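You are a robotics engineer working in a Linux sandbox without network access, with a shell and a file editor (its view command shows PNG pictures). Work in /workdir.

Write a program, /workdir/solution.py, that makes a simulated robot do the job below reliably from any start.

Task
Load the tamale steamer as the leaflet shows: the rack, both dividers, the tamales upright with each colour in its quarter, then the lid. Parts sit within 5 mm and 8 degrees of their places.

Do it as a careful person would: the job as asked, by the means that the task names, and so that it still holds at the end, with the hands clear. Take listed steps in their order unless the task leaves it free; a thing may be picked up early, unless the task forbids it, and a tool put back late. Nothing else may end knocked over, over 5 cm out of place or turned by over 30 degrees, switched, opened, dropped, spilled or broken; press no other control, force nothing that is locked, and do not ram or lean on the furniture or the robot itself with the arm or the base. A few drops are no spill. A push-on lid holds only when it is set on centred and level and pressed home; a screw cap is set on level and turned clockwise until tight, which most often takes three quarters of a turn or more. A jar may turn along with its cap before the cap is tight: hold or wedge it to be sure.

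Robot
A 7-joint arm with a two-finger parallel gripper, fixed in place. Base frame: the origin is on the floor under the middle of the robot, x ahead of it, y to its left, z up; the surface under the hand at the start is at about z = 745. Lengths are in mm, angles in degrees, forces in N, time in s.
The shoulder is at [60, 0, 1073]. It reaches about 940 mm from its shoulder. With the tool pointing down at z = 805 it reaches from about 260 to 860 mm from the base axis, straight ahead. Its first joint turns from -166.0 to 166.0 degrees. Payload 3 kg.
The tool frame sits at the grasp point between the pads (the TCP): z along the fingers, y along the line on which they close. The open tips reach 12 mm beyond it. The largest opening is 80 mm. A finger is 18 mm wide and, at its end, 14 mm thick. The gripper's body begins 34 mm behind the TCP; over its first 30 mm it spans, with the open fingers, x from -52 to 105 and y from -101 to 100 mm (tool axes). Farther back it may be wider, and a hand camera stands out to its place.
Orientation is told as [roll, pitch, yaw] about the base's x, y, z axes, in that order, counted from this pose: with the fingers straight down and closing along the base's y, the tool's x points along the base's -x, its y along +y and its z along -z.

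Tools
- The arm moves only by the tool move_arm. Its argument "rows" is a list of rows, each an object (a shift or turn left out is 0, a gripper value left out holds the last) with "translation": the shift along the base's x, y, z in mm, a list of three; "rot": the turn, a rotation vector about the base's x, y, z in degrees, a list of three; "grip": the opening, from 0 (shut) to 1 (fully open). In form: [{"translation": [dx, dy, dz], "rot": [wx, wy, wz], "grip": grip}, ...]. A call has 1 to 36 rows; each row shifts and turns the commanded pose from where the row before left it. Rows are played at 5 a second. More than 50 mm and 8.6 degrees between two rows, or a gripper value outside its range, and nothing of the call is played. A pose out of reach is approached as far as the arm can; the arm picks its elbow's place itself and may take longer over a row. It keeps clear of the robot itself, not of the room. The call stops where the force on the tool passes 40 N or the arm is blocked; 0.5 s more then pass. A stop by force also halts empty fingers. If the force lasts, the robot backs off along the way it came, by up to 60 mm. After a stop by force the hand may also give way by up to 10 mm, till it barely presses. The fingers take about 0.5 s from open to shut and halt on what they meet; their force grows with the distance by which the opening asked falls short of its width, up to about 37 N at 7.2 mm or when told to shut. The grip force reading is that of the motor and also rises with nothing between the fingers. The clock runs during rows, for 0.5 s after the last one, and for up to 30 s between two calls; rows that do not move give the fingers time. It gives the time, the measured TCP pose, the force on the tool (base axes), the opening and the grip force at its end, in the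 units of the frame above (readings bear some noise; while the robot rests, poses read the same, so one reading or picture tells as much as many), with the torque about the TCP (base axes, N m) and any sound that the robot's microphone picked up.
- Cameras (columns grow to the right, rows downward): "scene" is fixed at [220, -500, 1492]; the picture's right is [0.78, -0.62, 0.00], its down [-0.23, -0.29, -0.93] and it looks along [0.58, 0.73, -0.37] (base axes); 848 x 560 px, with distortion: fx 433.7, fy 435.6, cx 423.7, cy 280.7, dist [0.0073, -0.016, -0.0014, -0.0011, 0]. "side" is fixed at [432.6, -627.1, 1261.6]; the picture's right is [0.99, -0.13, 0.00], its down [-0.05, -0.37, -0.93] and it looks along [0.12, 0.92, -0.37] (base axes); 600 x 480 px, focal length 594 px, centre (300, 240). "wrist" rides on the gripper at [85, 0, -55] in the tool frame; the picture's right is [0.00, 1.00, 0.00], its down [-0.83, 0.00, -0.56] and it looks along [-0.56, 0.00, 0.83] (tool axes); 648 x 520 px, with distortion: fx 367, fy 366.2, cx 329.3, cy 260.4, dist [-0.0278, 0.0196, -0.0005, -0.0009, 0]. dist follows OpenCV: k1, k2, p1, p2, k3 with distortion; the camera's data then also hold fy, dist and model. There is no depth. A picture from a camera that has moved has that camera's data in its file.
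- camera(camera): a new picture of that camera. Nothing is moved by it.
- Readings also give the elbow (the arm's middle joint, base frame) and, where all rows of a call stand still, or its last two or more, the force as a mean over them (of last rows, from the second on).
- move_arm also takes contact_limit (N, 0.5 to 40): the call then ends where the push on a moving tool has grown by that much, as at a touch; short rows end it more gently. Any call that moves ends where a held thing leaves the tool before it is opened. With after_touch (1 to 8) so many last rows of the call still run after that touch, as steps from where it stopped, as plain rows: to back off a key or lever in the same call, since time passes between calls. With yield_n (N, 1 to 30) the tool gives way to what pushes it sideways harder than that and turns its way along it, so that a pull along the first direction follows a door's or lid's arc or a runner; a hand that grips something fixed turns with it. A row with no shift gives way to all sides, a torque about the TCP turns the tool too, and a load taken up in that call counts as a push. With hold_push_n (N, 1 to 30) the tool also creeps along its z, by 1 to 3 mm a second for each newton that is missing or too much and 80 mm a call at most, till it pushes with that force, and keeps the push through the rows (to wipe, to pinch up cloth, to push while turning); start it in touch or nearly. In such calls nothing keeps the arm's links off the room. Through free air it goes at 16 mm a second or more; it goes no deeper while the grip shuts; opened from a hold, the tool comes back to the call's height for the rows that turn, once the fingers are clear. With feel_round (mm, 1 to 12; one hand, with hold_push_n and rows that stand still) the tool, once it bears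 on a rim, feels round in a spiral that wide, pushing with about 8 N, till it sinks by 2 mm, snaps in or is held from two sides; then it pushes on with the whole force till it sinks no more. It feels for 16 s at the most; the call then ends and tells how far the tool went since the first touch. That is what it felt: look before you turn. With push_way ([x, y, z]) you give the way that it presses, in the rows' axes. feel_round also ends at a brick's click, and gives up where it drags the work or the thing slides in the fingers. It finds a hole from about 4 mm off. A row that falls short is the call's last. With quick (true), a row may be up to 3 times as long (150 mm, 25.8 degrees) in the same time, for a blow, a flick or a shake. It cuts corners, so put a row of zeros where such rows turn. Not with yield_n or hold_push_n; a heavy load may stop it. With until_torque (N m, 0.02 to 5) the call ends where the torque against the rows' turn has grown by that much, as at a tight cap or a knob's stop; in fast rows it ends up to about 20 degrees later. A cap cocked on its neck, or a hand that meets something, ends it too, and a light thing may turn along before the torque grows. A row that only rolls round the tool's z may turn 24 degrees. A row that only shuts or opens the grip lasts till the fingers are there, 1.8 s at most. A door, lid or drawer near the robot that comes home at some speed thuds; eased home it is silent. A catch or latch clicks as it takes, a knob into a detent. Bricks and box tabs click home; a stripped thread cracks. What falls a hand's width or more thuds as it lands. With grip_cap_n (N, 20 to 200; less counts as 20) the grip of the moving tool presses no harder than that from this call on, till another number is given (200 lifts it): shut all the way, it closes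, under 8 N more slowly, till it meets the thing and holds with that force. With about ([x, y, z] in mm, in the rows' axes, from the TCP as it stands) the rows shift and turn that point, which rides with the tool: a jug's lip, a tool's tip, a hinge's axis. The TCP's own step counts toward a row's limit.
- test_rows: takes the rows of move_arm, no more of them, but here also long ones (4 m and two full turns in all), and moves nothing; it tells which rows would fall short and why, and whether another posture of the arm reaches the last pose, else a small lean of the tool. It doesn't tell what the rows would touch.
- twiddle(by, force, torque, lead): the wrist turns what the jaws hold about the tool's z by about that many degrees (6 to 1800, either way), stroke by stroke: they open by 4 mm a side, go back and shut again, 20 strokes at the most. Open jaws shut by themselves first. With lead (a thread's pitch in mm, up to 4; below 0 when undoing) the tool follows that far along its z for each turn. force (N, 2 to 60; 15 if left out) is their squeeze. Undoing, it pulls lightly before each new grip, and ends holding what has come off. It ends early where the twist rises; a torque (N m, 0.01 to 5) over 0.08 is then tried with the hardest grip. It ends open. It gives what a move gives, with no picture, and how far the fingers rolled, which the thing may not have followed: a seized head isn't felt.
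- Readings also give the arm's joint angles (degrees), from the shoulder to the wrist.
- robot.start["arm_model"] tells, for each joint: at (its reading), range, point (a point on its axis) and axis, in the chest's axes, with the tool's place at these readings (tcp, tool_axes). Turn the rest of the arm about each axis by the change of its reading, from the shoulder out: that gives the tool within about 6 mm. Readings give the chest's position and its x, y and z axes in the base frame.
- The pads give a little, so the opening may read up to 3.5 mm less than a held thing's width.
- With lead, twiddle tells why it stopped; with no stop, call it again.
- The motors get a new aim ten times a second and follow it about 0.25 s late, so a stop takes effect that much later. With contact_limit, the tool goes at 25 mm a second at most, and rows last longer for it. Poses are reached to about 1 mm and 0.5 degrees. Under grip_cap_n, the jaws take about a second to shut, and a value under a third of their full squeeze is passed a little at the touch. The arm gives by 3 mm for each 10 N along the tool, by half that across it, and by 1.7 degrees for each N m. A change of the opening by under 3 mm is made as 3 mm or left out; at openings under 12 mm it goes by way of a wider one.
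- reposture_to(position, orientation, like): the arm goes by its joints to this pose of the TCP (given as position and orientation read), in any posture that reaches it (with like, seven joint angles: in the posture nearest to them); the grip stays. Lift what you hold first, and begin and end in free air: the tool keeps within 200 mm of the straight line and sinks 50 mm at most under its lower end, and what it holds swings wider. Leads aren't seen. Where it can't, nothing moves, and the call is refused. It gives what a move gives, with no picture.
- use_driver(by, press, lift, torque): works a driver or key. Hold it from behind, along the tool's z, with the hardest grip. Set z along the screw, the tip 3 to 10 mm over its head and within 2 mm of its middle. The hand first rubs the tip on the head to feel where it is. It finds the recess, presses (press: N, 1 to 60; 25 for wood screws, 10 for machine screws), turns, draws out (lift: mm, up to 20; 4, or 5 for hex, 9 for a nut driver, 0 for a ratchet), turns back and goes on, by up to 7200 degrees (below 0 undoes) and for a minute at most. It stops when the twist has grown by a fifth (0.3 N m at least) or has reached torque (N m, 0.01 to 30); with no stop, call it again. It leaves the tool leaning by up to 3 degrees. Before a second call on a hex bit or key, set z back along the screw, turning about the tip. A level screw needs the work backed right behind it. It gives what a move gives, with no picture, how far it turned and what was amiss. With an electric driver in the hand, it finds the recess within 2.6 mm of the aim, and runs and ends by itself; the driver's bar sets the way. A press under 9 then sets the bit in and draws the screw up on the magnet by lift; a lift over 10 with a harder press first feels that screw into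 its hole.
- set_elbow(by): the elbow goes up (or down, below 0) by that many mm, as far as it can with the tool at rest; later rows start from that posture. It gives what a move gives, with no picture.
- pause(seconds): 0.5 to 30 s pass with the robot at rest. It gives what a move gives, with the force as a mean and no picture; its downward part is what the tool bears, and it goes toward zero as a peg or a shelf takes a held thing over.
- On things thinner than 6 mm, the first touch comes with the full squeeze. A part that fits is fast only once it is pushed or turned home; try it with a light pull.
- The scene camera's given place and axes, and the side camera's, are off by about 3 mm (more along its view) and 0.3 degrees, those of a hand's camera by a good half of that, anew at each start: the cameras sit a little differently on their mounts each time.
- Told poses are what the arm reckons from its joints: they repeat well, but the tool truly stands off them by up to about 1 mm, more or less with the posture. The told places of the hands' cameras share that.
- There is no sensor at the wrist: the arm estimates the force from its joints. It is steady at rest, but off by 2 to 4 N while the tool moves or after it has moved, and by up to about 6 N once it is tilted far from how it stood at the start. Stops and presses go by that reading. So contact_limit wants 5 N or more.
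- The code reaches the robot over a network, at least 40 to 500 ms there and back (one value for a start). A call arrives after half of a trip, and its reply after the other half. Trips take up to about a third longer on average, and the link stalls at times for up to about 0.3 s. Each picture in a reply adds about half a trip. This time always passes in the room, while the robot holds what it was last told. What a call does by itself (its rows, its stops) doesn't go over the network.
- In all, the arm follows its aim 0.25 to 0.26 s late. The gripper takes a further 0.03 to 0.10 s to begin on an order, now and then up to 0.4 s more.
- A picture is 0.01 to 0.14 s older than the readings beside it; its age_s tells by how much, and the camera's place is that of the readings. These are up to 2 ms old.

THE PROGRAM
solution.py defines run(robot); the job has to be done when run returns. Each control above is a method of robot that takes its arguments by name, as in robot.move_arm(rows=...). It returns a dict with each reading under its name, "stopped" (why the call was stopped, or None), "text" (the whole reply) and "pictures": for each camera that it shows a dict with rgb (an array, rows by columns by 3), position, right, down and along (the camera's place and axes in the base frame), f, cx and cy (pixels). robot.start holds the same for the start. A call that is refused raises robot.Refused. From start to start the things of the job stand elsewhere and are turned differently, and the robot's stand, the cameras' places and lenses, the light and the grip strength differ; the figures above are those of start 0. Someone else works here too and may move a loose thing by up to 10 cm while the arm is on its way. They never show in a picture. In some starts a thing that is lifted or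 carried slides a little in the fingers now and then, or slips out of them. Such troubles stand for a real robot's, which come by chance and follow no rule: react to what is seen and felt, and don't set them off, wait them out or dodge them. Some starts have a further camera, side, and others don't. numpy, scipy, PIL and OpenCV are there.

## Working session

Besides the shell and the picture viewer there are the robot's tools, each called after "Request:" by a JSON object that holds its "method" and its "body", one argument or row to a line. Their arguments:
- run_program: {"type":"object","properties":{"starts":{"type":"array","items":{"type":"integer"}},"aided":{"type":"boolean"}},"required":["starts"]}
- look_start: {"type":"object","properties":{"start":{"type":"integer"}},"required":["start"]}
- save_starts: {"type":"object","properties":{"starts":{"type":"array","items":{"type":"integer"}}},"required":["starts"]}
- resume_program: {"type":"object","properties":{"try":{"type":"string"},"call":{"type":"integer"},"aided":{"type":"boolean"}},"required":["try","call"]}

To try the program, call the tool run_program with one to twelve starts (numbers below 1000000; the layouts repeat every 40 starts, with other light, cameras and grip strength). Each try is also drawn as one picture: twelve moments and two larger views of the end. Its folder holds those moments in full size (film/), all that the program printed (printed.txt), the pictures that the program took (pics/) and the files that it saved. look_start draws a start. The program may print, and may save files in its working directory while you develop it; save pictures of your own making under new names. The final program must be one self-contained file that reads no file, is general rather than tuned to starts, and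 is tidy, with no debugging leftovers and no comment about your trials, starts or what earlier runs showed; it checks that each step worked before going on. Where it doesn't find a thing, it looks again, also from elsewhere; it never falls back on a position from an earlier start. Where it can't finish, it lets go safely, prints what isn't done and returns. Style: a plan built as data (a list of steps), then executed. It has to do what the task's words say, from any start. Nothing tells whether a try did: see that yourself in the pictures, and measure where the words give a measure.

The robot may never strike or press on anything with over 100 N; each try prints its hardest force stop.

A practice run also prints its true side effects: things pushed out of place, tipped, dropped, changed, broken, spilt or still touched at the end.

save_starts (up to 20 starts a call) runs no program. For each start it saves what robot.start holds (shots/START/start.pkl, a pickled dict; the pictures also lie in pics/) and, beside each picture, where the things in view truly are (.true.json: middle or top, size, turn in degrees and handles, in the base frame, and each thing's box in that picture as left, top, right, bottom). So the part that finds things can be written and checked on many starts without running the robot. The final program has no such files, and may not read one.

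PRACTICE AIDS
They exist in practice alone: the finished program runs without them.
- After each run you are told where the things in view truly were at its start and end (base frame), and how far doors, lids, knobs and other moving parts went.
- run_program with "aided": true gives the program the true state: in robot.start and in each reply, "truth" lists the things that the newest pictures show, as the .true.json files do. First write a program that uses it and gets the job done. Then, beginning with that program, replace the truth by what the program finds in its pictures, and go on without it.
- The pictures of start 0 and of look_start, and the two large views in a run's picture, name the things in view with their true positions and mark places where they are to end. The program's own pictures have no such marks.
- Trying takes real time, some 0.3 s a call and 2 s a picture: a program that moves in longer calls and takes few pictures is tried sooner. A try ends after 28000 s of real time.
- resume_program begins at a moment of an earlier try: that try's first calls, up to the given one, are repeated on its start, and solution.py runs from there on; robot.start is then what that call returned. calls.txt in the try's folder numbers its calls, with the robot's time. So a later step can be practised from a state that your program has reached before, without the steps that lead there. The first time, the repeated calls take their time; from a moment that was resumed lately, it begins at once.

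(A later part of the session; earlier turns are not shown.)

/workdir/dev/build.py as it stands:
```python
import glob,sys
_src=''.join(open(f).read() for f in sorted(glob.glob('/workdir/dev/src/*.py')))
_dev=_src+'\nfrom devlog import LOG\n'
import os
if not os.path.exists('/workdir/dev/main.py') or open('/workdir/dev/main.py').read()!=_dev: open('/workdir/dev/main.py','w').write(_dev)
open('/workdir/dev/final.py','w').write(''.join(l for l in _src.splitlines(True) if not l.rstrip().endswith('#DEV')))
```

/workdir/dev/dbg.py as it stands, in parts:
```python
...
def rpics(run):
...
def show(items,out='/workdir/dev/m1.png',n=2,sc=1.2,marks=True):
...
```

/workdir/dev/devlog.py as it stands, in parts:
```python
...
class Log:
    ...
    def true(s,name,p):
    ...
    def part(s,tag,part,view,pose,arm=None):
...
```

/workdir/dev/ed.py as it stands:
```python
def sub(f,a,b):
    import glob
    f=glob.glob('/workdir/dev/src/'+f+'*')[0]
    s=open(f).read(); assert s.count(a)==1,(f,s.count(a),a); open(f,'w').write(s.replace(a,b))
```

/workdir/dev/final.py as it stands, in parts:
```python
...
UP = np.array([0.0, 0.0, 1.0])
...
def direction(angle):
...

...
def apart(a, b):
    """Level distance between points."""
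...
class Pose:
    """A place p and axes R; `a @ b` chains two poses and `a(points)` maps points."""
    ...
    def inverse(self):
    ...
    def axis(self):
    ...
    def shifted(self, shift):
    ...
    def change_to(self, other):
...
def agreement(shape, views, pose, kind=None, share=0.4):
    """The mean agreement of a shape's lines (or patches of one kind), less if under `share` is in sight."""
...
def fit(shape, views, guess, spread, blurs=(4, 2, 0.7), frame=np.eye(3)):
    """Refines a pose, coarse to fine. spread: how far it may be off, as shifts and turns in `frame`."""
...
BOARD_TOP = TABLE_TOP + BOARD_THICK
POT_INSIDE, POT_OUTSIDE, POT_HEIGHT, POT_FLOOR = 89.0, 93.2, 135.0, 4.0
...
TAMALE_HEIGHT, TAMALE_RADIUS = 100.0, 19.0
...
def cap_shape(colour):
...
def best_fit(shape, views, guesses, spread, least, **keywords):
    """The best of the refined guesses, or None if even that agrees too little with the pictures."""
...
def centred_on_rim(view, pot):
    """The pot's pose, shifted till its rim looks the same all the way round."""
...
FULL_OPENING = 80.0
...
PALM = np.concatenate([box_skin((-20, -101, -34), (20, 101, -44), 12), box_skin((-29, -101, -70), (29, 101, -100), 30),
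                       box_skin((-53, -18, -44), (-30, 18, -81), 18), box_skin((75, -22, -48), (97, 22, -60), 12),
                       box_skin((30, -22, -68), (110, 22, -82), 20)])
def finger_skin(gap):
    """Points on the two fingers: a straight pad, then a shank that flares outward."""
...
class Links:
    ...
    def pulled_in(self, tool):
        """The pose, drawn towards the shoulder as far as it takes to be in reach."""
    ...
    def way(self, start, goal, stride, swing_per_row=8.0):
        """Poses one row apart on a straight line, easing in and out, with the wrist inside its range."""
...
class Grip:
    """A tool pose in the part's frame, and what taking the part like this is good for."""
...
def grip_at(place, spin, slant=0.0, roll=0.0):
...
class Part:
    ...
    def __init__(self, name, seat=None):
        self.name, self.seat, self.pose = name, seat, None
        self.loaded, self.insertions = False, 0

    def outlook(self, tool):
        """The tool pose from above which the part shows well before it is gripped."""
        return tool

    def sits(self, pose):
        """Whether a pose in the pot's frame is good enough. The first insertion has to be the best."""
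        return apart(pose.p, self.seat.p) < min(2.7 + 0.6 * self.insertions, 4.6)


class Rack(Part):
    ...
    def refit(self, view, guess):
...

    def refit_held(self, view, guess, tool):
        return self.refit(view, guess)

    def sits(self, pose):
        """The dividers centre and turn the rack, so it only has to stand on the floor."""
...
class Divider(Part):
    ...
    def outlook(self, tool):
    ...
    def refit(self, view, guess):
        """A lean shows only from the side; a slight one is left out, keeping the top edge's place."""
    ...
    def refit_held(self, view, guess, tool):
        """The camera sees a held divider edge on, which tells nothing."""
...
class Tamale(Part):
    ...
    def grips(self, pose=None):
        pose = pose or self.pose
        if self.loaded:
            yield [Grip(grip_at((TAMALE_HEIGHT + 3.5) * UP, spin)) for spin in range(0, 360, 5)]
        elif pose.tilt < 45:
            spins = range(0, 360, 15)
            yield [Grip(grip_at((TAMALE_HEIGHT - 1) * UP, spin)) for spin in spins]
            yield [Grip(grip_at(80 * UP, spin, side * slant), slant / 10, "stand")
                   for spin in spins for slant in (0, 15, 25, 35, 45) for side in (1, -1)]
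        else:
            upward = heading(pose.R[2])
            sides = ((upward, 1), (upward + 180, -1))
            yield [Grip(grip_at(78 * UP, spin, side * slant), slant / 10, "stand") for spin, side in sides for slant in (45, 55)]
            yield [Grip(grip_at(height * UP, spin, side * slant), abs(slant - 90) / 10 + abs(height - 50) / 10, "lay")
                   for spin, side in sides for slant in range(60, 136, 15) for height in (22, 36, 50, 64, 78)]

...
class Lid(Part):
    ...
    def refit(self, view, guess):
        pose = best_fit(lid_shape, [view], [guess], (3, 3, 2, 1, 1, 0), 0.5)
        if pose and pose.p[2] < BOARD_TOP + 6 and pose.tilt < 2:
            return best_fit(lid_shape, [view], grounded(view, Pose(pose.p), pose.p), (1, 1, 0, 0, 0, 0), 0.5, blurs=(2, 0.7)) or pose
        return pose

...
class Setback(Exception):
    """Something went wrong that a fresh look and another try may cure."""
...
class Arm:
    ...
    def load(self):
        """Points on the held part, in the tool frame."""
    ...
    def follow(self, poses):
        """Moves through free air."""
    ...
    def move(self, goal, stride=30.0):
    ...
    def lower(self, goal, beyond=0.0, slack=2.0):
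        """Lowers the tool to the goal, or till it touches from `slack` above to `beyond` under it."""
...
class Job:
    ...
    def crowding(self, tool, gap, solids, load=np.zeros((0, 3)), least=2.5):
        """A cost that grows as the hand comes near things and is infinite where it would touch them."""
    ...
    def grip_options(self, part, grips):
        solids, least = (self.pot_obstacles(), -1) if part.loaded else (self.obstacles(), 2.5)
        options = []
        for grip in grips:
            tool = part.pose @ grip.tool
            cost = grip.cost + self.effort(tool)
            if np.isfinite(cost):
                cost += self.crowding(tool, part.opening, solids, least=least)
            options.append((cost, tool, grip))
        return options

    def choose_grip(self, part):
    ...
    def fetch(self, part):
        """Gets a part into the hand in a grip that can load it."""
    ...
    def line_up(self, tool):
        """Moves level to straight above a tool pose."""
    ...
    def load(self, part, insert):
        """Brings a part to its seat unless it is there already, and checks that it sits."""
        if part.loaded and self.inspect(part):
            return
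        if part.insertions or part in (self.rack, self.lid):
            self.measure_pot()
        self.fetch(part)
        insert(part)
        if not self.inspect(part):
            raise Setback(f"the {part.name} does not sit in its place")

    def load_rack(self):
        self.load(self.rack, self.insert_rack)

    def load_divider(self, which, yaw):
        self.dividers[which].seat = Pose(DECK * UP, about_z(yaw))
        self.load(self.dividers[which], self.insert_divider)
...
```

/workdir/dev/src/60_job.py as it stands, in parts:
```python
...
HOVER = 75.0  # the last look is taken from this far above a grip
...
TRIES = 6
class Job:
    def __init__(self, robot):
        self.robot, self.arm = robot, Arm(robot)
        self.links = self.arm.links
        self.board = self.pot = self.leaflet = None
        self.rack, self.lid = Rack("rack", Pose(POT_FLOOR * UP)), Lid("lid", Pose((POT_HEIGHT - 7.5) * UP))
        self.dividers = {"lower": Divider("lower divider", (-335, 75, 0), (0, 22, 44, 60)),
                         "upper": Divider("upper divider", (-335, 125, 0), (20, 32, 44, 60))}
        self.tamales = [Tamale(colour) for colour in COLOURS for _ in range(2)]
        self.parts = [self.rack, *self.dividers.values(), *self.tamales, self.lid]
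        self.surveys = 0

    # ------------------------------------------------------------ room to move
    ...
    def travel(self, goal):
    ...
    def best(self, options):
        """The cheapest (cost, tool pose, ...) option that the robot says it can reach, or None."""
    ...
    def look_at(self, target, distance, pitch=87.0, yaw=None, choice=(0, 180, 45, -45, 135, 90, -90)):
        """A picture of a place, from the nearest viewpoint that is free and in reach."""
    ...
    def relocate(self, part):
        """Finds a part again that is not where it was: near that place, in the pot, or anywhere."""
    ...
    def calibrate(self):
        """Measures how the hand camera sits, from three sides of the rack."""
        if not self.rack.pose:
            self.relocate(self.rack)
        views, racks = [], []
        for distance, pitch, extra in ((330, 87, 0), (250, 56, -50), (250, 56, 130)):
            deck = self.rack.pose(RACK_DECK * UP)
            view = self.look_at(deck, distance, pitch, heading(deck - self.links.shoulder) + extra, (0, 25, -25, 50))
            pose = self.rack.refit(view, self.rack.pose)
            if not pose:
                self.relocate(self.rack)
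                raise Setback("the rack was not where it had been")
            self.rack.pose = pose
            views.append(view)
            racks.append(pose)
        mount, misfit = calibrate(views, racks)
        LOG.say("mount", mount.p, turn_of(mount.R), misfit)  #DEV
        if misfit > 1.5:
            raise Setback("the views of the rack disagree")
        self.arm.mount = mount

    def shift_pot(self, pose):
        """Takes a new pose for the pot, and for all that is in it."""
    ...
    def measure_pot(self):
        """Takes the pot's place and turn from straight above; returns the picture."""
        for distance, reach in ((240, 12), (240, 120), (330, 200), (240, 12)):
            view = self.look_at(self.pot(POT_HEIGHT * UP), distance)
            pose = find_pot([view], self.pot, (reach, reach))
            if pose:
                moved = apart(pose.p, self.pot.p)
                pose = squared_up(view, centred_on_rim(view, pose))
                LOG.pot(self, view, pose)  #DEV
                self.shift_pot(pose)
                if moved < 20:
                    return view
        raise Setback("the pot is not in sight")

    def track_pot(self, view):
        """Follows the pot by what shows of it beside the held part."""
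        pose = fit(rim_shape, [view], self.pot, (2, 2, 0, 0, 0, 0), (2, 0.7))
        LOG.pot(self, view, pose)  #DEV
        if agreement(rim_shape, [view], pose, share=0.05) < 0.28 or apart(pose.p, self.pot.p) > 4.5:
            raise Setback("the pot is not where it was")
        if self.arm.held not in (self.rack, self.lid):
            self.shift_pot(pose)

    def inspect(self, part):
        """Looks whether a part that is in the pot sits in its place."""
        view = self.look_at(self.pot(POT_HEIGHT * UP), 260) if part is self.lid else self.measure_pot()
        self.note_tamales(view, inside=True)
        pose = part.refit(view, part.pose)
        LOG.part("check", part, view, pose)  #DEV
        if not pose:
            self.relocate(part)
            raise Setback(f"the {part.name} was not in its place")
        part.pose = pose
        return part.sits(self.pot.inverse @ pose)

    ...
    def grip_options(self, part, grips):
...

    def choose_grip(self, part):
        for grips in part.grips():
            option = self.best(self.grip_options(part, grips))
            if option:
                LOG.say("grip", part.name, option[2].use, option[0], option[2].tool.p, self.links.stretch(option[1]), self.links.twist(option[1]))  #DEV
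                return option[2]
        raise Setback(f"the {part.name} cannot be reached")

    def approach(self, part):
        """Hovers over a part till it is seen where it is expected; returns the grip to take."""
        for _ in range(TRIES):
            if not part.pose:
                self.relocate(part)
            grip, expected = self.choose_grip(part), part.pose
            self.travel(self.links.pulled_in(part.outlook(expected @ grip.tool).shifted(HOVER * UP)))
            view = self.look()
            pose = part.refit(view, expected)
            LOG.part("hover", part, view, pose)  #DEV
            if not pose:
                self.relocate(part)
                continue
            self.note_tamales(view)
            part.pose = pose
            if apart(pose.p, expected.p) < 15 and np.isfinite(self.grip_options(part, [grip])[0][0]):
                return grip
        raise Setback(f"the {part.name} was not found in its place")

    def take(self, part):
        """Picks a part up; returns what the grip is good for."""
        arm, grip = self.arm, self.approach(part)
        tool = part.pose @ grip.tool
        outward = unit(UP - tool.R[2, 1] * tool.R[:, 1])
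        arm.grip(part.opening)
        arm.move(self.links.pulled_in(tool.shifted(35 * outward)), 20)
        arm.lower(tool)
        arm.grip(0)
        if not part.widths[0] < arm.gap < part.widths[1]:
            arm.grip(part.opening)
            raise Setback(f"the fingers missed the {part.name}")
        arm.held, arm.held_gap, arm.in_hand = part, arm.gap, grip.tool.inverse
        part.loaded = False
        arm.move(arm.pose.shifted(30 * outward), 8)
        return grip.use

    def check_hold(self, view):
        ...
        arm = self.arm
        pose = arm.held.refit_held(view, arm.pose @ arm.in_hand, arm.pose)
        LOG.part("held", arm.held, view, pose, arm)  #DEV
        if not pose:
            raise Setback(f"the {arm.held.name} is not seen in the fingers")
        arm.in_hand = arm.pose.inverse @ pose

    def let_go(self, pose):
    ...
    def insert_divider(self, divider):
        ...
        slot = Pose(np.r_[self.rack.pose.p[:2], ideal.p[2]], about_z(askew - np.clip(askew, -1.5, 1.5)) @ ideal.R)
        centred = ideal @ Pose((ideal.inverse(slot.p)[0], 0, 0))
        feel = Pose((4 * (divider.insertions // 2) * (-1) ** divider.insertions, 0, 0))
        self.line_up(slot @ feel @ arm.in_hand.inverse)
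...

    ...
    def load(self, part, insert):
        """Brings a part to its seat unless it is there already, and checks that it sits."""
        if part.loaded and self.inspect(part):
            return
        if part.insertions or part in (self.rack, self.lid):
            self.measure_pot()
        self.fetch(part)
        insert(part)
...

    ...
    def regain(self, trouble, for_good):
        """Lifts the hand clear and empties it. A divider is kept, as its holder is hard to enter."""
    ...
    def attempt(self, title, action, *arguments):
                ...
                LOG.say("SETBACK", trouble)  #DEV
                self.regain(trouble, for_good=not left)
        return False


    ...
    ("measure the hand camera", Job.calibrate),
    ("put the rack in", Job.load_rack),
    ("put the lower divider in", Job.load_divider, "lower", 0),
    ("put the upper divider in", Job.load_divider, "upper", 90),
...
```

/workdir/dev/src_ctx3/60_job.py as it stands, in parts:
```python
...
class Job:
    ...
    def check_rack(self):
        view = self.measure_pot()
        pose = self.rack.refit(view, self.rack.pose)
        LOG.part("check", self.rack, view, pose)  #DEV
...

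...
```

```bash
cd /workdir/dev; cat > moved0.py <<'E'
from dbg import *
np.set_printoptions(precision=0)
for run in sorted(sum((glob.glob('/workdir/runs/'+a+'*') for a in sys.argv[1:]),[])):
    try: P=rpics(run)
    except Exception as e: continue
    s=int(run.split('start')[1])%40; T0=[]
    for f in glob.glob(f'/workdir/shots/{s}/**/*.true.json',recursive=True):
        d=json.load(open(f)); T0+=d if isinstance(d,list) else d.get('things',[])
    seen=set()
    for k,p in P.items():
        if k>30: break
        for t in p['truth'] or []:
            c=np.array(t['centre']); o=[np.linalg.norm(c-x['centre']) for x in T0 if x['name']==t['name']]
            if o and min(o)>6 and (t['name'],round(min(o)/5)) not in seen and not p['held']: seen.add((t['name'],round(min(o)/5))); print(run[14:],k,t['name'],c,round(min(o)),len({tuple(x['centre']) for x in T0 if x['name']==t['name']}))
E
python3 moved0.py 012 013 014 015 016
```

```text
(no output)
```

```bash
cd /workdir/dev; rm -rf src_ctx4; cp -r src src_ctx4; cat > e1.py <<'E'
from ed import sub
# parts
sub('45','''        self.loaded, self.insertions = False, 0
''','''        self.loaded, self.insertions, self.misses = False, 0, 0
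''')
sub('45','''        """The tool pose from above which the part shows well before it is gripped."""''',
'''        """The tool pose from behind which the part shows well before it is gripped."""''')
sub('45','''        """Whether a pose in the pot's frame is good enough. The first insertion has to be the best."""
        return apart(pose.p, self.seat.p) < min(2.7 + 0.6 * self.insertions, 4.6)''',
'''        """Whether a pose in the pot's frame is good enough. The margin shrinks as corrections fail."""
        return apart(pose.p, self.seat.p) < min(3.3 + 0.4 * self.misses, 4.8)''')
sub('45','''    def refit_held(self, view, guess, tool):
        return self.refit(view, guess)''','''    def refit_held(self, view, guess, tool, narrowing):
        return self.refit(view, guess)''')
sub('45','''    def refit_held(self, view, guess, tool):
        """The camera sees''','''    def refit_held(self, view, guess, tool, narrowing):
        """The camera sees''')
sub('45','''    def refit_held(self, view, guess, tool):
        for scale in (1, 3):
            spread = (2 * scale, 0.6, 2 * scale, 0.6, 2.5 * scale, 0)
''','''    def refit_held(self, view, guess, tool, narrowing):
        """The top tapers, so the finger gap tells better than the picture how far it has slid down."""
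        guess = guess @ Pose(-narrowing / 0.58 * UP)
        for spread in ((2, 0.6, 2 * (narrowing > 2.5), 0.6, 2.5, 0), (6, 0.6, 6, 0.6, 7.5, 0)):
''')
sub('45','''    def refit_held(self, view, guess, tool):
        return best_fit(lid''','''    def refit_held(self, view, guess, tool, narrowing):
        return best_fit(lid''')
sub('45','''            yield [Grip(grip_at((TAMALE_HEIGHT + 3.5) * UP, spin)) for spin in range(0, 360, 5)]''',
'''            yield [Grip(grip_at((TAMALE_HEIGHT + 3.5) * UP + aside * direction(spin), spin), abs(aside) / 2)
                   for spin in range(0, 360, 5) for aside in (0, 2, -2, 4, -4)]''')
sub('45','''abs(slant - 90) / 10 + abs(height - 50) / 10, "lay")
                   for spin, side in sides for slant in range(60, 136, 15) for height in (22, 36, 50, 64, 78)]''',
'''abs(slant - 90) / 10 + (height - 50) / 6, "lay")
                   for spin, side in sides for slant in range(45, 136, 15) for height in (50, 64, 78)]''')
sub('45','pose.p[2] < BOARD_TOP + 6 and pose.tilt < 2:','pose.p[2] < BOARD_TOP + 7 and pose.tilt < 3.5:')
# job
sub('60','''        self.surveys = 0
''','''        self.surveys, self.in_doubt = 0, False
''')
sub('60','''        """Takes the pot's place and turn from straight above; returns the picture."""
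''','''        """Takes the pot's place and turn from straight above, unless the lid hides it; returns the picture."""
        if self.lid.loaded:
            return self.look_at(self.pot(POT_HEIGHT * UP), 260)
''')
sub('60','''        """Follows the pot by what shows of it beside the held part."""
        pose = fit(rim_shape, [view], self.pot, (2, 2, 0, 0, 0, 0), (2, 0.7))
        LOG.pot(self, view, pose)  #DEV
        if agreement(rim_shape, [view], pose, share=0.05) < 0.28 or apart(pose.p, self.pot.p) > 4.5:
            raise Setback("the pot is not where it was")
        if self.arm.held not in (self.rack, self.lid):
            self.shift_pot(pose)
''','''        """Follows the pot by what shows of its rim beside the held part, or of its load through the lid."""
        if self.arm.held is self.lid:
            if np.mean([agreement(cap_shape(t.colour), [view], t.pose, t.colour) for t in self.tamales]) > 0.2:
                return
        pose = fit(rim_shape, [view], self.pot, (2, 2, 0, 0, 0, 0), (2, 0.7))
        LOG.pot(self, view, pose)  #DEV
        if agreement(rim_shape, [view], pose, share=0.05) < 0.3 or apart(pose.p, self.pot.p) > 4.5:
            raise Setback("the pot is not where it was")
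        if self.arm.held not in (self.rack, self.lid):
            self.shift_pot(self.pot.shifted((centred_on_rim(view, pose).p - self.pot.p) / 2))
''')
sub('60','''        view = self.look_at(self.pot(POT_HEIGHT * UP), 260) if part is self.lid else self.measure_pot()
''','''        view = self.measure_pot()
''')
sub('60','''        if not pose:
            self.relocate(part)
            raise Setback(f"the {part.name} was not in its place")
        part.pose = pose
        return part.sits(self.pot.inverse @ pose)
''','''        if not pose:
            raise Setback(f"the {part.name} was not in its place")
        part.pose, sits = pose, part.sits(self.pot.inverse @ pose)
        part.misses += not sits
        return sits
''')
sub('60','''    def choose_grip(self, part):
        for grips in part.grips():
            option = self.best(self.grip_options(part, grips))
''','''    def choose_grip(self, part, blind):
        """The best grip, shunning the tool poses from which the part did not show."""
        for grips in part.grips():
            option = self.best([(cost + 5 * sum(np.linalg.norm(tool.change_to(other)[3:]) < 50 for other in blind), tool, grip)
                                for cost, tool, grip in self.grip_options(part, grips)])
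''')
sub('60','''    def approach(self, part):
        """Hovers over a part till it is seen where it is expected; returns the grip to take."""
        for _ in range(TRIES):
            if not part.pose:
                self.relocate(part)
            grip, expected = self.choose_grip(part), part.pose
            self.travel(self.links.pulled_in(part.outlook(expected @ grip.tool).shifted(HOVER * UP)))
''','''    def backed_off(self, tool):
        """The pose drawn back along the fingers, till the hand is higher than any loose part."""
        lowest = tool(np.r_[PALM, finger_skin(FULL_OPENING)])[:, 2].min()
        rise = max(HOVER, BOARD_TOP + TAMALE_HEIGHT + 10 - lowest)
        return self.links.pulled_in(tool.shifted(rise * tool.axis / tool.axis[2]))

    def approach(self, part):
        """Hovers over a part till it is seen where it is expected; returns the grip to take."""
        blind = []
        for _ in range(4):
            if not part.pose:
                self.relocate(part)
            grip, expected = self.choose_grip(part, blind), part.pose
            self.travel(self.backed_off(part.outlook(expected @ grip.tool)))
''')
sub('60','''            if not pose:
                self.relocate(part)
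                continue
''','''            if not pose:
                blind.append(self.arm.pose)
                self.relocate(part)
                continue
''')
sub('60','''        arm.move(self.links.pulled_in(tool.shifted(35 * outward)), 20)
        arm.lower(tool)''','''        above = tool.shifted(35 * outward)
        arm.follow(self.links.way(arm.pose, above.shifted((arm.pose.p[2] - above.p[2]) * UP), 20))
        arm.move(above, 20)
        arm.lower(tool)''')
sub('60','''        pose = arm.held.refit_held(view, arm.pose @ arm.in_hand, arm.pose)
''','''        narrowing = arm.held_gap - arm.gap if arm.held_gap > arm.gap + 0.25 else 0.0
        pose = arm.held.refit_held(view, arm.pose @ arm.in_hand, arm.pose, narrowing)
''')
sub('60','''        arm.in_hand = arm.pose.inverse @ pose
''','''        arm.in_hand, arm.held_gap = arm.pose.inverse @ pose, arm.gap
''')
sub('60','''        centred = ideal @ Pose((ideal.inverse(slot.p)[0], 0, 0))
''','''        crossing = any(other.loaded for other in self.dividers.values())
        centred = ideal if crossing else ideal @ Pose((ideal.inverse(slot.p)[0], 0, 0))
''')
sub('60','''        if part.loaded and self.inspect(part):
            return
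        if part.insertions or part in (self.rack, self.lid):
            self.measure_pot()
''','''        if self.in_doubt:
            if part is not self.arm.held:
                self.relocate(part)
            self.measure_pot()
            self.in_doubt = False
        if part.loaded and self.inspect(part):
            return
''')
sub('60','''                self.regain(trouble, for_good=not left)
''','''                self.in_doubt = True
                self.regain(trouble, for_good=not left)
''')
sub('60','''    ("put the rack in", Job.load_rack),
''','''    ("measure the pot", Job.measure_pot),
    ("put the rack in", Job.load_rack),
''')
E
python3 e1.py && python3 build.py && python3 -c "import main" && grep -n "def check_tamales" -A4 src/60_job.py
```

```text
518:    def check_tamales(self):
519-        for tamale in self.tamales:
520-            self.load(tamale, self.insert_tamale)
521-
522-    def load_lid(self):
```

```bash
cd /workdir/dev; cat > e2.py <<'E'
from ed import sub
sub('60','''        self.surveys, self.in_doubt = 0, False
''','''        self.surveys = 0
''')
sub('60','''                self.in_doubt = True
''','')
sub('45','''        self.loaded, self.insertions, self.misses = False, 0, 0
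''','''        self.loaded = self.underway = False
        self.insertions = self.misses = 0
''')
sub('60','''        """Brings a part to its seat unless it is there already, and checks that it sits."""
        if self.in_doubt:
            if part is not self.arm.held:
                self.relocate(part)
            self.measure_pot()
            self.in_doubt = False
        if part.loaded and self.inspect(part):
            return
        self.fetch(part)
        insert(part)
        if not self.inspect(part):
            raise Setback(f"the {part.name} does not sit in its place")
''','''        """Brings a part to its seat unless it is there already, and checks that it sits.

        After a try that was broken off, both the part and the pot are looked for afresh."""
        if part.underway:
            if part is not self.arm.held:
                self.relocate(part)
            self.measure_pot()
        part.underway = True
        if not (part.loaded and self.inspect(part)):
            self.fetch(part)
            insert(part)
            if not self.inspect(part):
                raise Setback(f"the {part.name} does not sit in its place")
        part.underway = False
''')
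sub('60','''        above = tool.shifted(35 * outward)
        arm.follow(self.links.way(arm.pose, above.shifted((arm.pose.p[2] - above.p[2]) * UP), 20))
        arm.move(above, 20)
''','''        self.line_up(tool.shifted(35 * outward))
        arm.move(tool.shifted(35 * outward), 20)
''')
sub('60','''                cost += self.crowding(tool, part.opening, solids, least=least)
''','''                cost += self.crowding(tool, part.opening, solids, least=least)
            if np.isfinite(cost):
                cost += self.crowding(self.backed_off(part.outlook(tool)), FULL_OPENING, solids) / 4
''')
E
python3 e2.py && python3 build.py && python3 -c "import main"
```

```text
(no output)
```

Request:
{"method": "run_program", "body": {
  "starts": [2,8,11,16,18,24,27,31],
  "aided": true
}}

```text
start 2: the program ran to its end; ended at 683 s after 336 calls; force stops 0; side effects: none; picture: runs/017_start2/film.png
truly, at the start (base frame, mm): small tamale pot middle [499.0, 442.0, 821.0], turned -45.0 degrees; steamer rack middle [188.0, 592.0, 790.0], turned 66.0 degrees; lower divider middle [315.0, 732.0, 799.0], turned -45.0 degrees; upper divider middle [350.0, 767.0, 799.0], turned -45.0 degrees; frozen green tamale middle [407.0, 584.0, 804.0], turned -45.0 degrees; frozen green tamale middle [682.0, 418.0, 804.0], turned -167.0 degrees; frozen red tamale middle [249.0, 438.0, 795.0], turned 30.0 degrees; frozen red tamale middle [453.0, 796.0, 795.0], turned 106.0 degrees; frozen pink tamale middle [641.0, 351.0, 804.0], turned -45.0 degrees; frozen pink tamale middle [356.0, 533.0, 804.0], turned -45.0 degrees; frozen yellow tamale middle [539.0, 249.0, 804.0], turned -45.0 degrees; frozen yellow tamale middle [728.0, 372.0, 804.0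], turned -138.0 degrees; glass steamer lid middle [663.0, 168.0, 777.0], turned -147.0 degrees
truly, at the end (base frame, mm): small tamale pot middle [499.0, 442.0, 821.0], turned -45.0 degrees; steamer rack middle [499.0, 441.0, 794.0], turned 45.0 degrees; lower divider middle [499.0, 441.0, 827.0], turned -45.0 degrees; upper divider middle [500.0, 441.0, 827.0], turned -135.0 degrees; frozen green tamale middle [555.0, 420.0, 832.0], turned -60.0 degrees; frozen green tamale middle [554.0, 463.0, 832.0], turned 106.0 degrees; frozen red tamale middle [521.0, 498.0, 832.0], turned 9.0 degrees; frozen red tamale middle [477.0, 497.0, 832.0], turned 168.0 degrees; frozen pink tamale middle [441.0, 421.0, 832.0], turned -129.0 degrees; frozen pink tamale middle [442.0, 465.0, 832.0], turned -54.0 degrees; frozen yellow tamale middle [476.0, 386.0, 832.0], turned -42.0 degrees; frozen yellow tamale middle [521.0, 386.0, 832.0], turned -81.0 degrees; glass steamer lid middle [498.0, 441.0, 905.0], turned -134.0 degrees; blue board middle [499.0, 442.0, 760.0], turned -45.0 degrees; steamer leaflet middle [771.0, 653.0, 878.0], turned -28.0 degrees
stand the first green tamale in: the green tamale slipped out of the fingers
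The steamer is loaded.

start 8: the program ran to its end; ended at 536 s after 233 calls; force stops 0; side effects: none; picture: runs/017_start8/film.png
truly, at the start (base frame, mm): small tamale pot middle [463.0, 265.0, 821.0], turned -45.0 degrees; steamer rack middle [146.0, 420.0, 790.0], turned 158.0 degrees; lower divider middle [279.0, 555.0, 799.0], turned -45.0 degrees; upper divider middle [315.0, 590.0, 799.0], turned -45.0 degrees; frozen green tamale middle [430.0, 629.0, 795.0], turned -19.0 degrees; frozen green tamale middle [756.0, 166.0, 804.0], turned -40.0 degrees; frozen red tamale middle [205.0, 227.0, 763.0], turned -44.0 degrees; frozen red tamale middle [446.0, 479.0, 804.0], turned -164.0 degrees; frozen pink tamale middle [525.0, 140.0, 804.0], turned 25.0 degrees; frozen pink tamale middle [321.0, 356.0, 804.0], turned -45.0 degrees; frozen yellow tamale middle [600.0, 208.0, 804.0], turned 111.0 degrees; frozen yellow tamale middle [561.0, -41.0, 804.0], turned -91.0 degrees; glass steamer lid middle [693.0, 35.0, 777.0], turned -45.0 degrees; blue board middle [463.0, 265.0, 760.0], turned -45.0 degrees
truly, at the end (base frame, mm): small tamale pot middle [463.0, 265.0, 821.0], turned -45.0 degrees; steamer rack middle [461.0, 263.0, 794.0], turned 135.0 degrees; lower divider middle [461.0, 263.0, 827.0], turned -45.0 degrees; upper divider middle [460.0, 263.0, 827.0], turned -135.0 degrees; frozen green tamale middle [519.0, 287.0, 832.0], turned -22.0 degrees; frozen green tamale middle [519.0, 243.0, 832.0], turned -61.0 degrees; frozen red tamale middle [166.0, 494.0, 772.0], turned -50.0 degrees; frozen red tamale middle [486.0, 320.0, 832.0], turned -125.0 degrees; frozen pink tamale middle [525.0, 140.0, 804.0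], turned 25.0 degrees; frozen pink tamale middle [321.0, 356.0, 804.0], turned -45.0 degrees; frozen yellow tamale middle [600.0, 208.0, 804.0], turned 111.0 degrees; frozen yellow tamale middle [561.0, -41.0, 804.0], turned -91.0 degrees; glass steamer lid middle [693.0, 35.0, 777.0], turned -45.0 degrees
stand the second red tamale in: the red tamale cannot be reached
stand the second red tamale in: the red tamale cannot be reached
stand the second red tamale in: the red tamale cannot be reached
stand the second red tamale in: the red tamale cannot be reached
stand the second red tamale in: the red tamale cannot be reached
stand the second red tamale in: the red tamale cannot be reached
Not done: stand the second red tamale in; stand the first pink tamale in; stand the second pink tamale in; stand the first yellow tamale in; stand the second yellow tamale in; check all the tamales; put the lid on

start 11: the program ran to its end; ended at 631 s after 331 calls; force stops 0; side effects: none; picture: runs/017_start11/film.png
truly, at the start (base frame, mm): small tamale pot middle [453.0, 377.0, 821.0], turned 132.0 degrees; steamer rack middle [197.0, 638.0, 790.0], turned -85.0 degrees; lower divider middle [350.0, 696.0, 799.0], turned -45.0 degrees; upper divider middle [386.0, 732.0, 799.0], turned -45.0 degrees; frozen green tamale middle [424.0, 556.0, 804.0], turned -100.0 degrees; frozen green tamale middle [813.0, 328.0, 804.0], turned -159.0 degrees; frozen red tamale middle [246.0, 450.0, 795.0], turned 83.0 degrees; frozen red tamale middle [473.0, 636.0, 804.0], turned 69.0 degrees; frozen pink tamale middle [688.0, 322.0, 804.0], turned 58.0 degrees; frozen pink tamale middle [392.0, 498.0, 804.0], turned -45.0 degrees; frozen yellow tamale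 middle [534.0, 241.0, 804.0], turned -143.0 degrees; frozen yellow tamale middle [608.0, 263.0, 804.0], turned -14.0 degrees; glass steamer lid middle [754.0, 161.0, 777.0], turned -24.0 degrees; blue board middle [534.0, 406.0, 760.0], turned -45.0 degrees
truly, at the end (base frame, mm): small tamale pot middle [453.0, 377.0, 821.0], turned 132.0 degrees; steamer rack middle [451.0, 378.0, 794.0], turned -137.0 degrees; lower divider middle [451.0, 378.0, 827.0], turned -47.0 degrees; upper divider middle [451.0, 377.0, 827.0], turned -137.0 degrees; frozen green tamale middle [507.0, 353.0, 832.0], turned -173.0 degrees; frozen green tamale middle [510.0, 396.0, 832.0], turned -158.0 degrees; frozen red tamale middle [479.0, 432.0, 832.0], turned 104.0 degrees; frozen red tamale middle [433.0, 434.0, 832.0], turned 136.0 degrees; frozen pink tamale middle [395.0, 357.0, 832.0], turned 70.0 degrees; frozen pink tamale middle [397.0, 401.0, 832.0], turned -9.0 degrees; frozen yellow tamale middle [428.0, 320.0, 832.0], turned -149.0 degrees; frozen yellow tamale middle [473.0, 320.0, 832.0], turned 100.0 degrees; glass steamer lid middle [453.0, 375.0, 905.0], turned 18.0 degrees; blue board middle [534.0, 406.0, 760.0], turned -45.0 degrees
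The steamer is loaded.

start 16: the program ran to its end; ended at 882 s after 486 calls; force stops 0; side effects: none; picture: runs/017_start16/film.png
truly, at the start (base frame, mm): small tamale pot middle [429.0, 300.0, 821.0], turned -44.0 degrees; steamer rack middle [99.0, 463.0, 786.0], turned -41.0 degrees; lower divider middle [241.0, 587.0, 799.0], turned -44.0 degrees; upper divider middle [275.0, 623.0, 799.0], turned -44.0 degrees; frozen green tamale middle [285.0, 471.0, 804.0], turned 51.0 degrees; frozen green tamale middle [470.0, 135.0, 804.0], turned -144.0 degrees; frozen red tamale middle [144.0, 269.0, 763.0], turned 139.0 degrees; frozen red tamale middle [426.0, 503.0, 804.0], turned 54.0 degrees; frozen pink tamale middle [556.0, 245.0, 804.0], turned -120.0 degrees; frozen pink tamale middle [265.0, 409.0, 804.0], turned -8.0 degrees; frozen yellow tamale middle [535.0, 6.0, 804.0], turned 9.0 degrees; frozen yellow tamale middle [638.0, 287.0, 804.0], turned -34.0 degrees; glass steamer lid middle [662.0, 73.0, 777.0], turned -44.0 degrees; blue board middle [429.0, 300.0, 760.0], turned -44.0 degrees
truly, at the end (base frame, mm): small tamale pot middle [429.0, 300.0, 821.0], turned -44.0 degrees; steamer rack middle [427.0, 299.0, 794.0], turned -44.0 degrees; lower divider middle [427.0, 299.0, 827.0], turned -44.0 degrees; upper divider middle [426.0, 299.0, 827.0], turned -134.0 degrees; frozen green tamale middle [484.0, 321.0, 832.0], turned 28.0 degrees; frozen green tamale middle [485.0, 280.0, 832.0], turned -116.0 degrees; frozen red tamale middle [406.0, 355.0, 832.0], turned 88.0 degrees; frozen red tamale middle [450.0, 356.0, 832.0], turned 69.0 degrees; frozen pink tamale middle [373.0, 276.0, 832.0], turned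 -55.0 degrees; frozen pink tamale middle [372.0, 320.0, 832.0], turned -98.0 degrees; frozen yellow tamale middle [407.0, 243.0, 832.0], turned 94.0 degrees; frozen yellow tamale middle [451.0, 242.0, 832.0], turned 66.0 degrees; glass steamer lid middle [430.0, 299.0, 905.0], turned 1.0 degrees; blue board middle [429.0, 300.0, 760.0], turned -44.0 degrees; steamer leaflet middle [640.0, 567.0, 878.0], turned -56.0 degrees
stand the first green tamale in: the green tamale slipped out of the fingers
stand the second green tamale in: the green tamale slipped out of the fingers
stand the first red tamale in: the red tamale slipped out of the fingers
stand the second red tamale in: the red tamale slipped out of the fingers
stand the second red tamale in: the red tamale slipped out of the fingers
stand the second pink tamale in: the pink tamale does not sit in its place
stand the second yellow tamale in: the yellow tamale does not sit in its place
The steamer is loaded.

start 18: the program ran to its end; ended at 582 s after 324 calls; force stops 0; side effects: none; picture: runs/017_start18/film.png
truly, at the start (base frame, mm): small tamale pot middle [465.0, 416.0, 821.0], turned -44.0 degrees; steamer rack middle [154.0, 565.0, 790.0], turned 105.0 degrees; lower divider middle [278.0, 704.0, 799.0], turned -44.0 degrees; upper divider middle [313.0, 739.0, 799.0], turned -44.0 degrees; frozen green tamale middle [435.0, 579.0, 804.0], turned -165.0 degrees; frozen green tamale middle [525.0, 234.0, 804.0], turned -155.0 degrees; frozen red tamale middle [292.0, 307.0, 795.0], turned 130.0 degrees; frozen red tamale middle [414.0, 766.0, 795.0], turned 97.0 degrees; frozen pink tamale middle [632.0, 305.0, 804.0], turned 48.0 degrees; frozen pink tamale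 middle [322.0, 506.0, 804.0], turned -44.0 degrees; frozen yellow tamale middle [436.0, 136.0, 763.0], turned 137.0 degrees; frozen yellow tamale middle [629.0, 390.0, 804.0], turned -96.0 degrees; glass steamer lid middle [696.0, 188.0, 777.0], turned -44.0 degrees
truly, at the end (base frame, mm): small tamale pot middle [465.0, 416.0, 821.0], turned -44.0 degrees; steamer rack middle [465.0, 415.0, 794.0], turned 45.0 degrees; lower divider middle [466.0, 415.0, 827.0], turned -46.0 degrees; upper divider middle [465.0, 415.0, 827.0], turned -135.0 degrees; frozen green tamale middle [520.0, 437.0, 832.0], turned 174.0 degrees; frozen green tamale middle [521.0, 391.0, 832.0], turned -73.0 degrees; frozen red tamale middle [485.0, 472.0, 832.0], turned 163.0 degrees; frozen red tamale middle [443.0, 471.0, 832.0], turned 176.0 degrees; frozen pink tamale middle [408.0, 394.0, 832.0], turned 75.0 degrees; frozen pink tamale middle [407.0, 440.0, 832.0], turned -54.0 degrees; frozen yellow tamale middle [436.0, 136.0, 763.0], turned 137.0 degrees; frozen yellow tamale middle [443.0, 359.0, 832.0], turned -141.0 degrees; glass steamer lid middle [696.0, 188.0, 777.0], turned -44.0 degrees; blue board middle [465.0, 416.0, 760.0], turned -44.0 degrees
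stand the first pink tamale in: the pink tamale does not sit in its place
stand the second yellow tamale in: the arm did not get where it should (out of reach)
stand the second yellow tamale in: the arm did not get where it should (out of reach)
stand the second yellow tamale in: the arm did not get where it should (out of reach)
stand the second yellow tamale in: the arm did not get where it should (out of reach)
stand the second yellow tamale in: the arm did not get where it should (out of reach)
stand the second yellow tamale in: the arm did not get where it should (out of reach)
Not done: stand the second yellow tamale in; check all the tamales; put the lid on

start 24: the program ran to its end; ended at 709 s after 368 calls; force stops 0; side effects: none; picture: runs/017_start24/film.png
truly, at the start (base frame, mm): small tamale pot middle [540.0, 328.0, 821.0], turned -46.0 degrees; steamer rack middle [266.0, 529.0, 790.0], turned -46.0 degrees; lower divider middle [359.0, 620.0, 799.0], turned -46.0 degrees; upper divider middle [395.0, 655.0, 799.0], turned -46.0 degrees; frozen green tamale middle [409.0, 502.0, 804.0], turned -132.0 degrees; frozen green tamale middle [734.0, 276.0, 804.0], turned 75.0 degrees; frozen red tamale middle [285.0, 270.0, 763.0], turned -43.0 degrees; frozen red tamale middle [492.0, 536.0, 804.0], turned 55.0 degrees; frozen pink tamale middle [632.0, 200.0, 804.0], turned -125.0 degrees; frozen pink tamale middle [399.0, 421.0, 804.0], turned -46.0 degrees; frozen yellow tamale middle [622.0, 51.0, 804.0], turned 120.0 degrees; frozen yellow tamale middle [831.0, 231.0, 804.0], turned 177.0 degrees; glass steamer lid middle [767.0, 95.0, 777.0], turned -46.0 degrees; blue board middle [540.0, 328.0, 760.0], turned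 -46.0 degrees
truly, at the end (base frame, mm): small tamale pot middle [540.0, 328.0, 821.0], turned -46.0 degrees; steamer rack middle [538.0, 325.0, 794.0], turned -46.0 degrees; lower divider middle [539.0, 326.0, 827.0], turned -46.0 degrees; upper divider middle [538.0, 327.0, 827.0], turned -136.0 degrees; frozen green tamale middle [595.0, 304.0, 832.0], turned 164.0 degrees; frozen green tamale middle [594.0, 348.0, 832.0], turned 99.0 degrees; frozen red tamale middle [517.0, 383.0, 832.0], turned 164.0 degrees; frozen red tamale middle [563.0, 383.0, 832.0], turned 94.0 degrees; frozen pink tamale middle [483.0, 305.0, 832.0], turned -170.0 degrees; frozen pink tamale middle [484.0, 352.0, 832.0], turned -49.0 degrees; frozen yellow tamale middle [516.0, 271.0, 832.0], turned -154.0 degrees; frozen yellow tamale middle [562.0, 271.0, 832.0], turned -74.0 degrees; glass steamer lid middle [538.0, 327.0, 905.0], turned -31.0 degrees; blue board middle [540.0, 328.0, 760.0], turned -46.0 degrees; steamer leaflet middle [792.0, 539.0, 878.0], turned -39.0 degrees
The steamer is loaded.

start 27: the program ran to its end; ended at 755 s after 323 calls; force stops 0; side effects: none; picture: runs/017_start27/film.png
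truly, at the start (base frame, mm): small tamale pot middle [534.0, 406.0, 821.0], turned -45.0 degrees; steamer rack middle [231.0, 580.0, 790.0], turned 86.0 degrees; lower divider middle [350.0, 696.0, 799.0], turned -45.0 degrees; upper divider middle [386.0, 732.0, 799.0], turned -45.0 degrees; frozen green tamale middle [493.0, 583.0, 804.0], turned 69.0 degrees; frozen green tamale middle [596.0, 238.0, 804.0], turned -132.0 degrees; frozen red tamale middle [320.0, 356.0, 795.0], turned 120.0 degrees; frozen red tamale middle [531.0, 759.0, 795.0], turned 126.0 degrees; frozen pink tamale middle [670.0, 324.0, 804.0], turned -8.0 degrees; frozen pink tamale middle [392.0, 498.0, 804.0], turned -45.0 degrees; frozen yellow tamale middle [821.0, 320.0, 804.0], turned 167.0 degrees; frozen yellow tamale middle [713.0, 390.0, 804.0], turned 167.0 degrees; glass steamer lid middle [704.0, 121.0, 777.0], turned -21.0 degrees
truly, at the end (base frame, mm): small tamale pot middle [534.0, 406.0, 821.0], turned -45.0 degrees; steamer rack middle [533.0, 406.0, 794.0], turned 45.0 degrees; lower divider middle [532.0, 405.0, 827.0], turned -45.0 degrees; upper divider middle [533.0, 405.0, 827.0], turned -135.0 degrees; frozen green tamale middle [589.0, 427.0, 832.0], turned 51.0 degrees; frozen green tamale middle [591.0, 384.0, 832.0], turned -63.0 degrees; frozen red tamale middle [556.0, 464.0, 832.0], turned 99.0 degrees; frozen red tamale middle [532.0, 759.0, 795.0], turned 126.0 degrees; frozen pink tamale middle [670.0, 324.0, 804.0], turned -8.0 degrees; frozen pink tamale middle [392.0, 498.0, 804.0], turned -45.0 degrees; frozen yellow tamale middle [821.0, 320.0, 804.0], turned 167.0 degrees; frozen yellow tamale middle [713.0, 390.0, 804.0], turned 167.0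 degrees; glass steamer lid middle [704.0, 121.0, 777.0], turned -21.0 degrees; steamer leaflet middle [799.0, 599.0, 878.0], turned -39.0 degrees; blue board middle [534.0, 406.0, 760.0], turned -45.0 degrees
stand the second red tamale in: the arm did not get where it should (out of reach)
stand the second red tamale in: the arm did not get where it should (out of reach)
stand the second red tamale in: the arm did not get where it should (out of reach)
stand the second red tamale in: the arm did not get where it should (out of reach)
stand the second red tamale in: the arm did not get where it should (out of reach)
stand the second red tamale in: the arm did not get where it should (out of reach)
Not done: stand the second red tamale in; stand the first pink tamale in; stand the second pink tamale in; stand the first yellow tamale in; stand the second yellow tamale in; check all the tamales; put the lid on

start 31: the program ran to its end; ended at 616 s after 318 calls; force stops 0; side effects: none; picture: runs/017_start31/film.png
truly, at the start (base frame, mm): small tamale pot middle [463.0, 336.0, 821.0], turned -45.0 degrees; steamer rack middle [116.0, 496.0, 786.0], turned 147.0 degrees; lower divider middle [279.0, 626.0, 799.0], turned -45.0 degrees; upper divider middle [315.0, 661.0, 799.0], turned -45.0 degrees; frozen green tamale middle [414.0, 482.0, 804.0], turned -10.0 degrees; frozen green tamale middle [509.0, 195.0, 804.0], turned 40.0 degrees; frozen red tamale middle [183.0, 357.0, 795.0], turned -172.0 degrees; frozen red tamale middle [397.0, 554.0, 804.0], turned 126.0 degrees; frozen pink tamale middle [605.0, 245.0, 804.0], turned -45.0 degrees; frozen pink tamale middle [321.0, 427.0, 804.0], turned -45.0 degrees; frozen yellow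 tamale middle [644.0, 302.0, 804.0], turned 81.0 degrees; frozen yellow tamale middle [486.0, 15.0, 763.0], turned 136.0 degrees; glass steamer lid middle [704.0, 153.0, 777.0], turned 39.0 degrees; blue board middle [463.0, 336.0, 760.0], turned -45.0 degrees
truly, at the end (base frame, mm): small tamale pot middle [463.0, 336.0, 821.0], turned -45.0 degrees; steamer rack middle [464.0, 335.0, 794.0], turned 135.0 degrees; lower divider middle [464.0, 335.0, 827.0], turned -45.0 degrees; upper divider middle [464.0, 335.0, 827.0], turned -135.0 degrees; frozen green tamale middle [519.0, 356.0, 832.0], turned -37.0 degrees; frozen green tamale middle [519.0, 313.0, 832.0], turned 49.0 degrees; frozen red tamale middle [486.0, 390.0, 832.0], turned -170.0 degrees; frozen red tamale middle [441.0, 390.0, 832.0], turned -162.0 degrees; frozen pink tamale middle [406.0, 313.0, 832.0], turned -111.0 degrees; frozen pink tamale middle [407.0, 359.0, 832.0], turned -54.0 degrees; frozen yellow tamale middle [441.0, 279.0, 832.0], turned 132.0 degrees; frozen yellow tamale middle [485.0, 279.0, 832.0], turned -75.0 degrees; glass steamer lid middle [463.0, 335.0, 905.0], turned 68.0 degrees; blue board middle [463.0, 336.0, 760.0], turned -45.0 degrees; steamer leaflet middle [723.0, 570.0, 878.0], turned -29.0 degrees
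The steamer is loaded.
```

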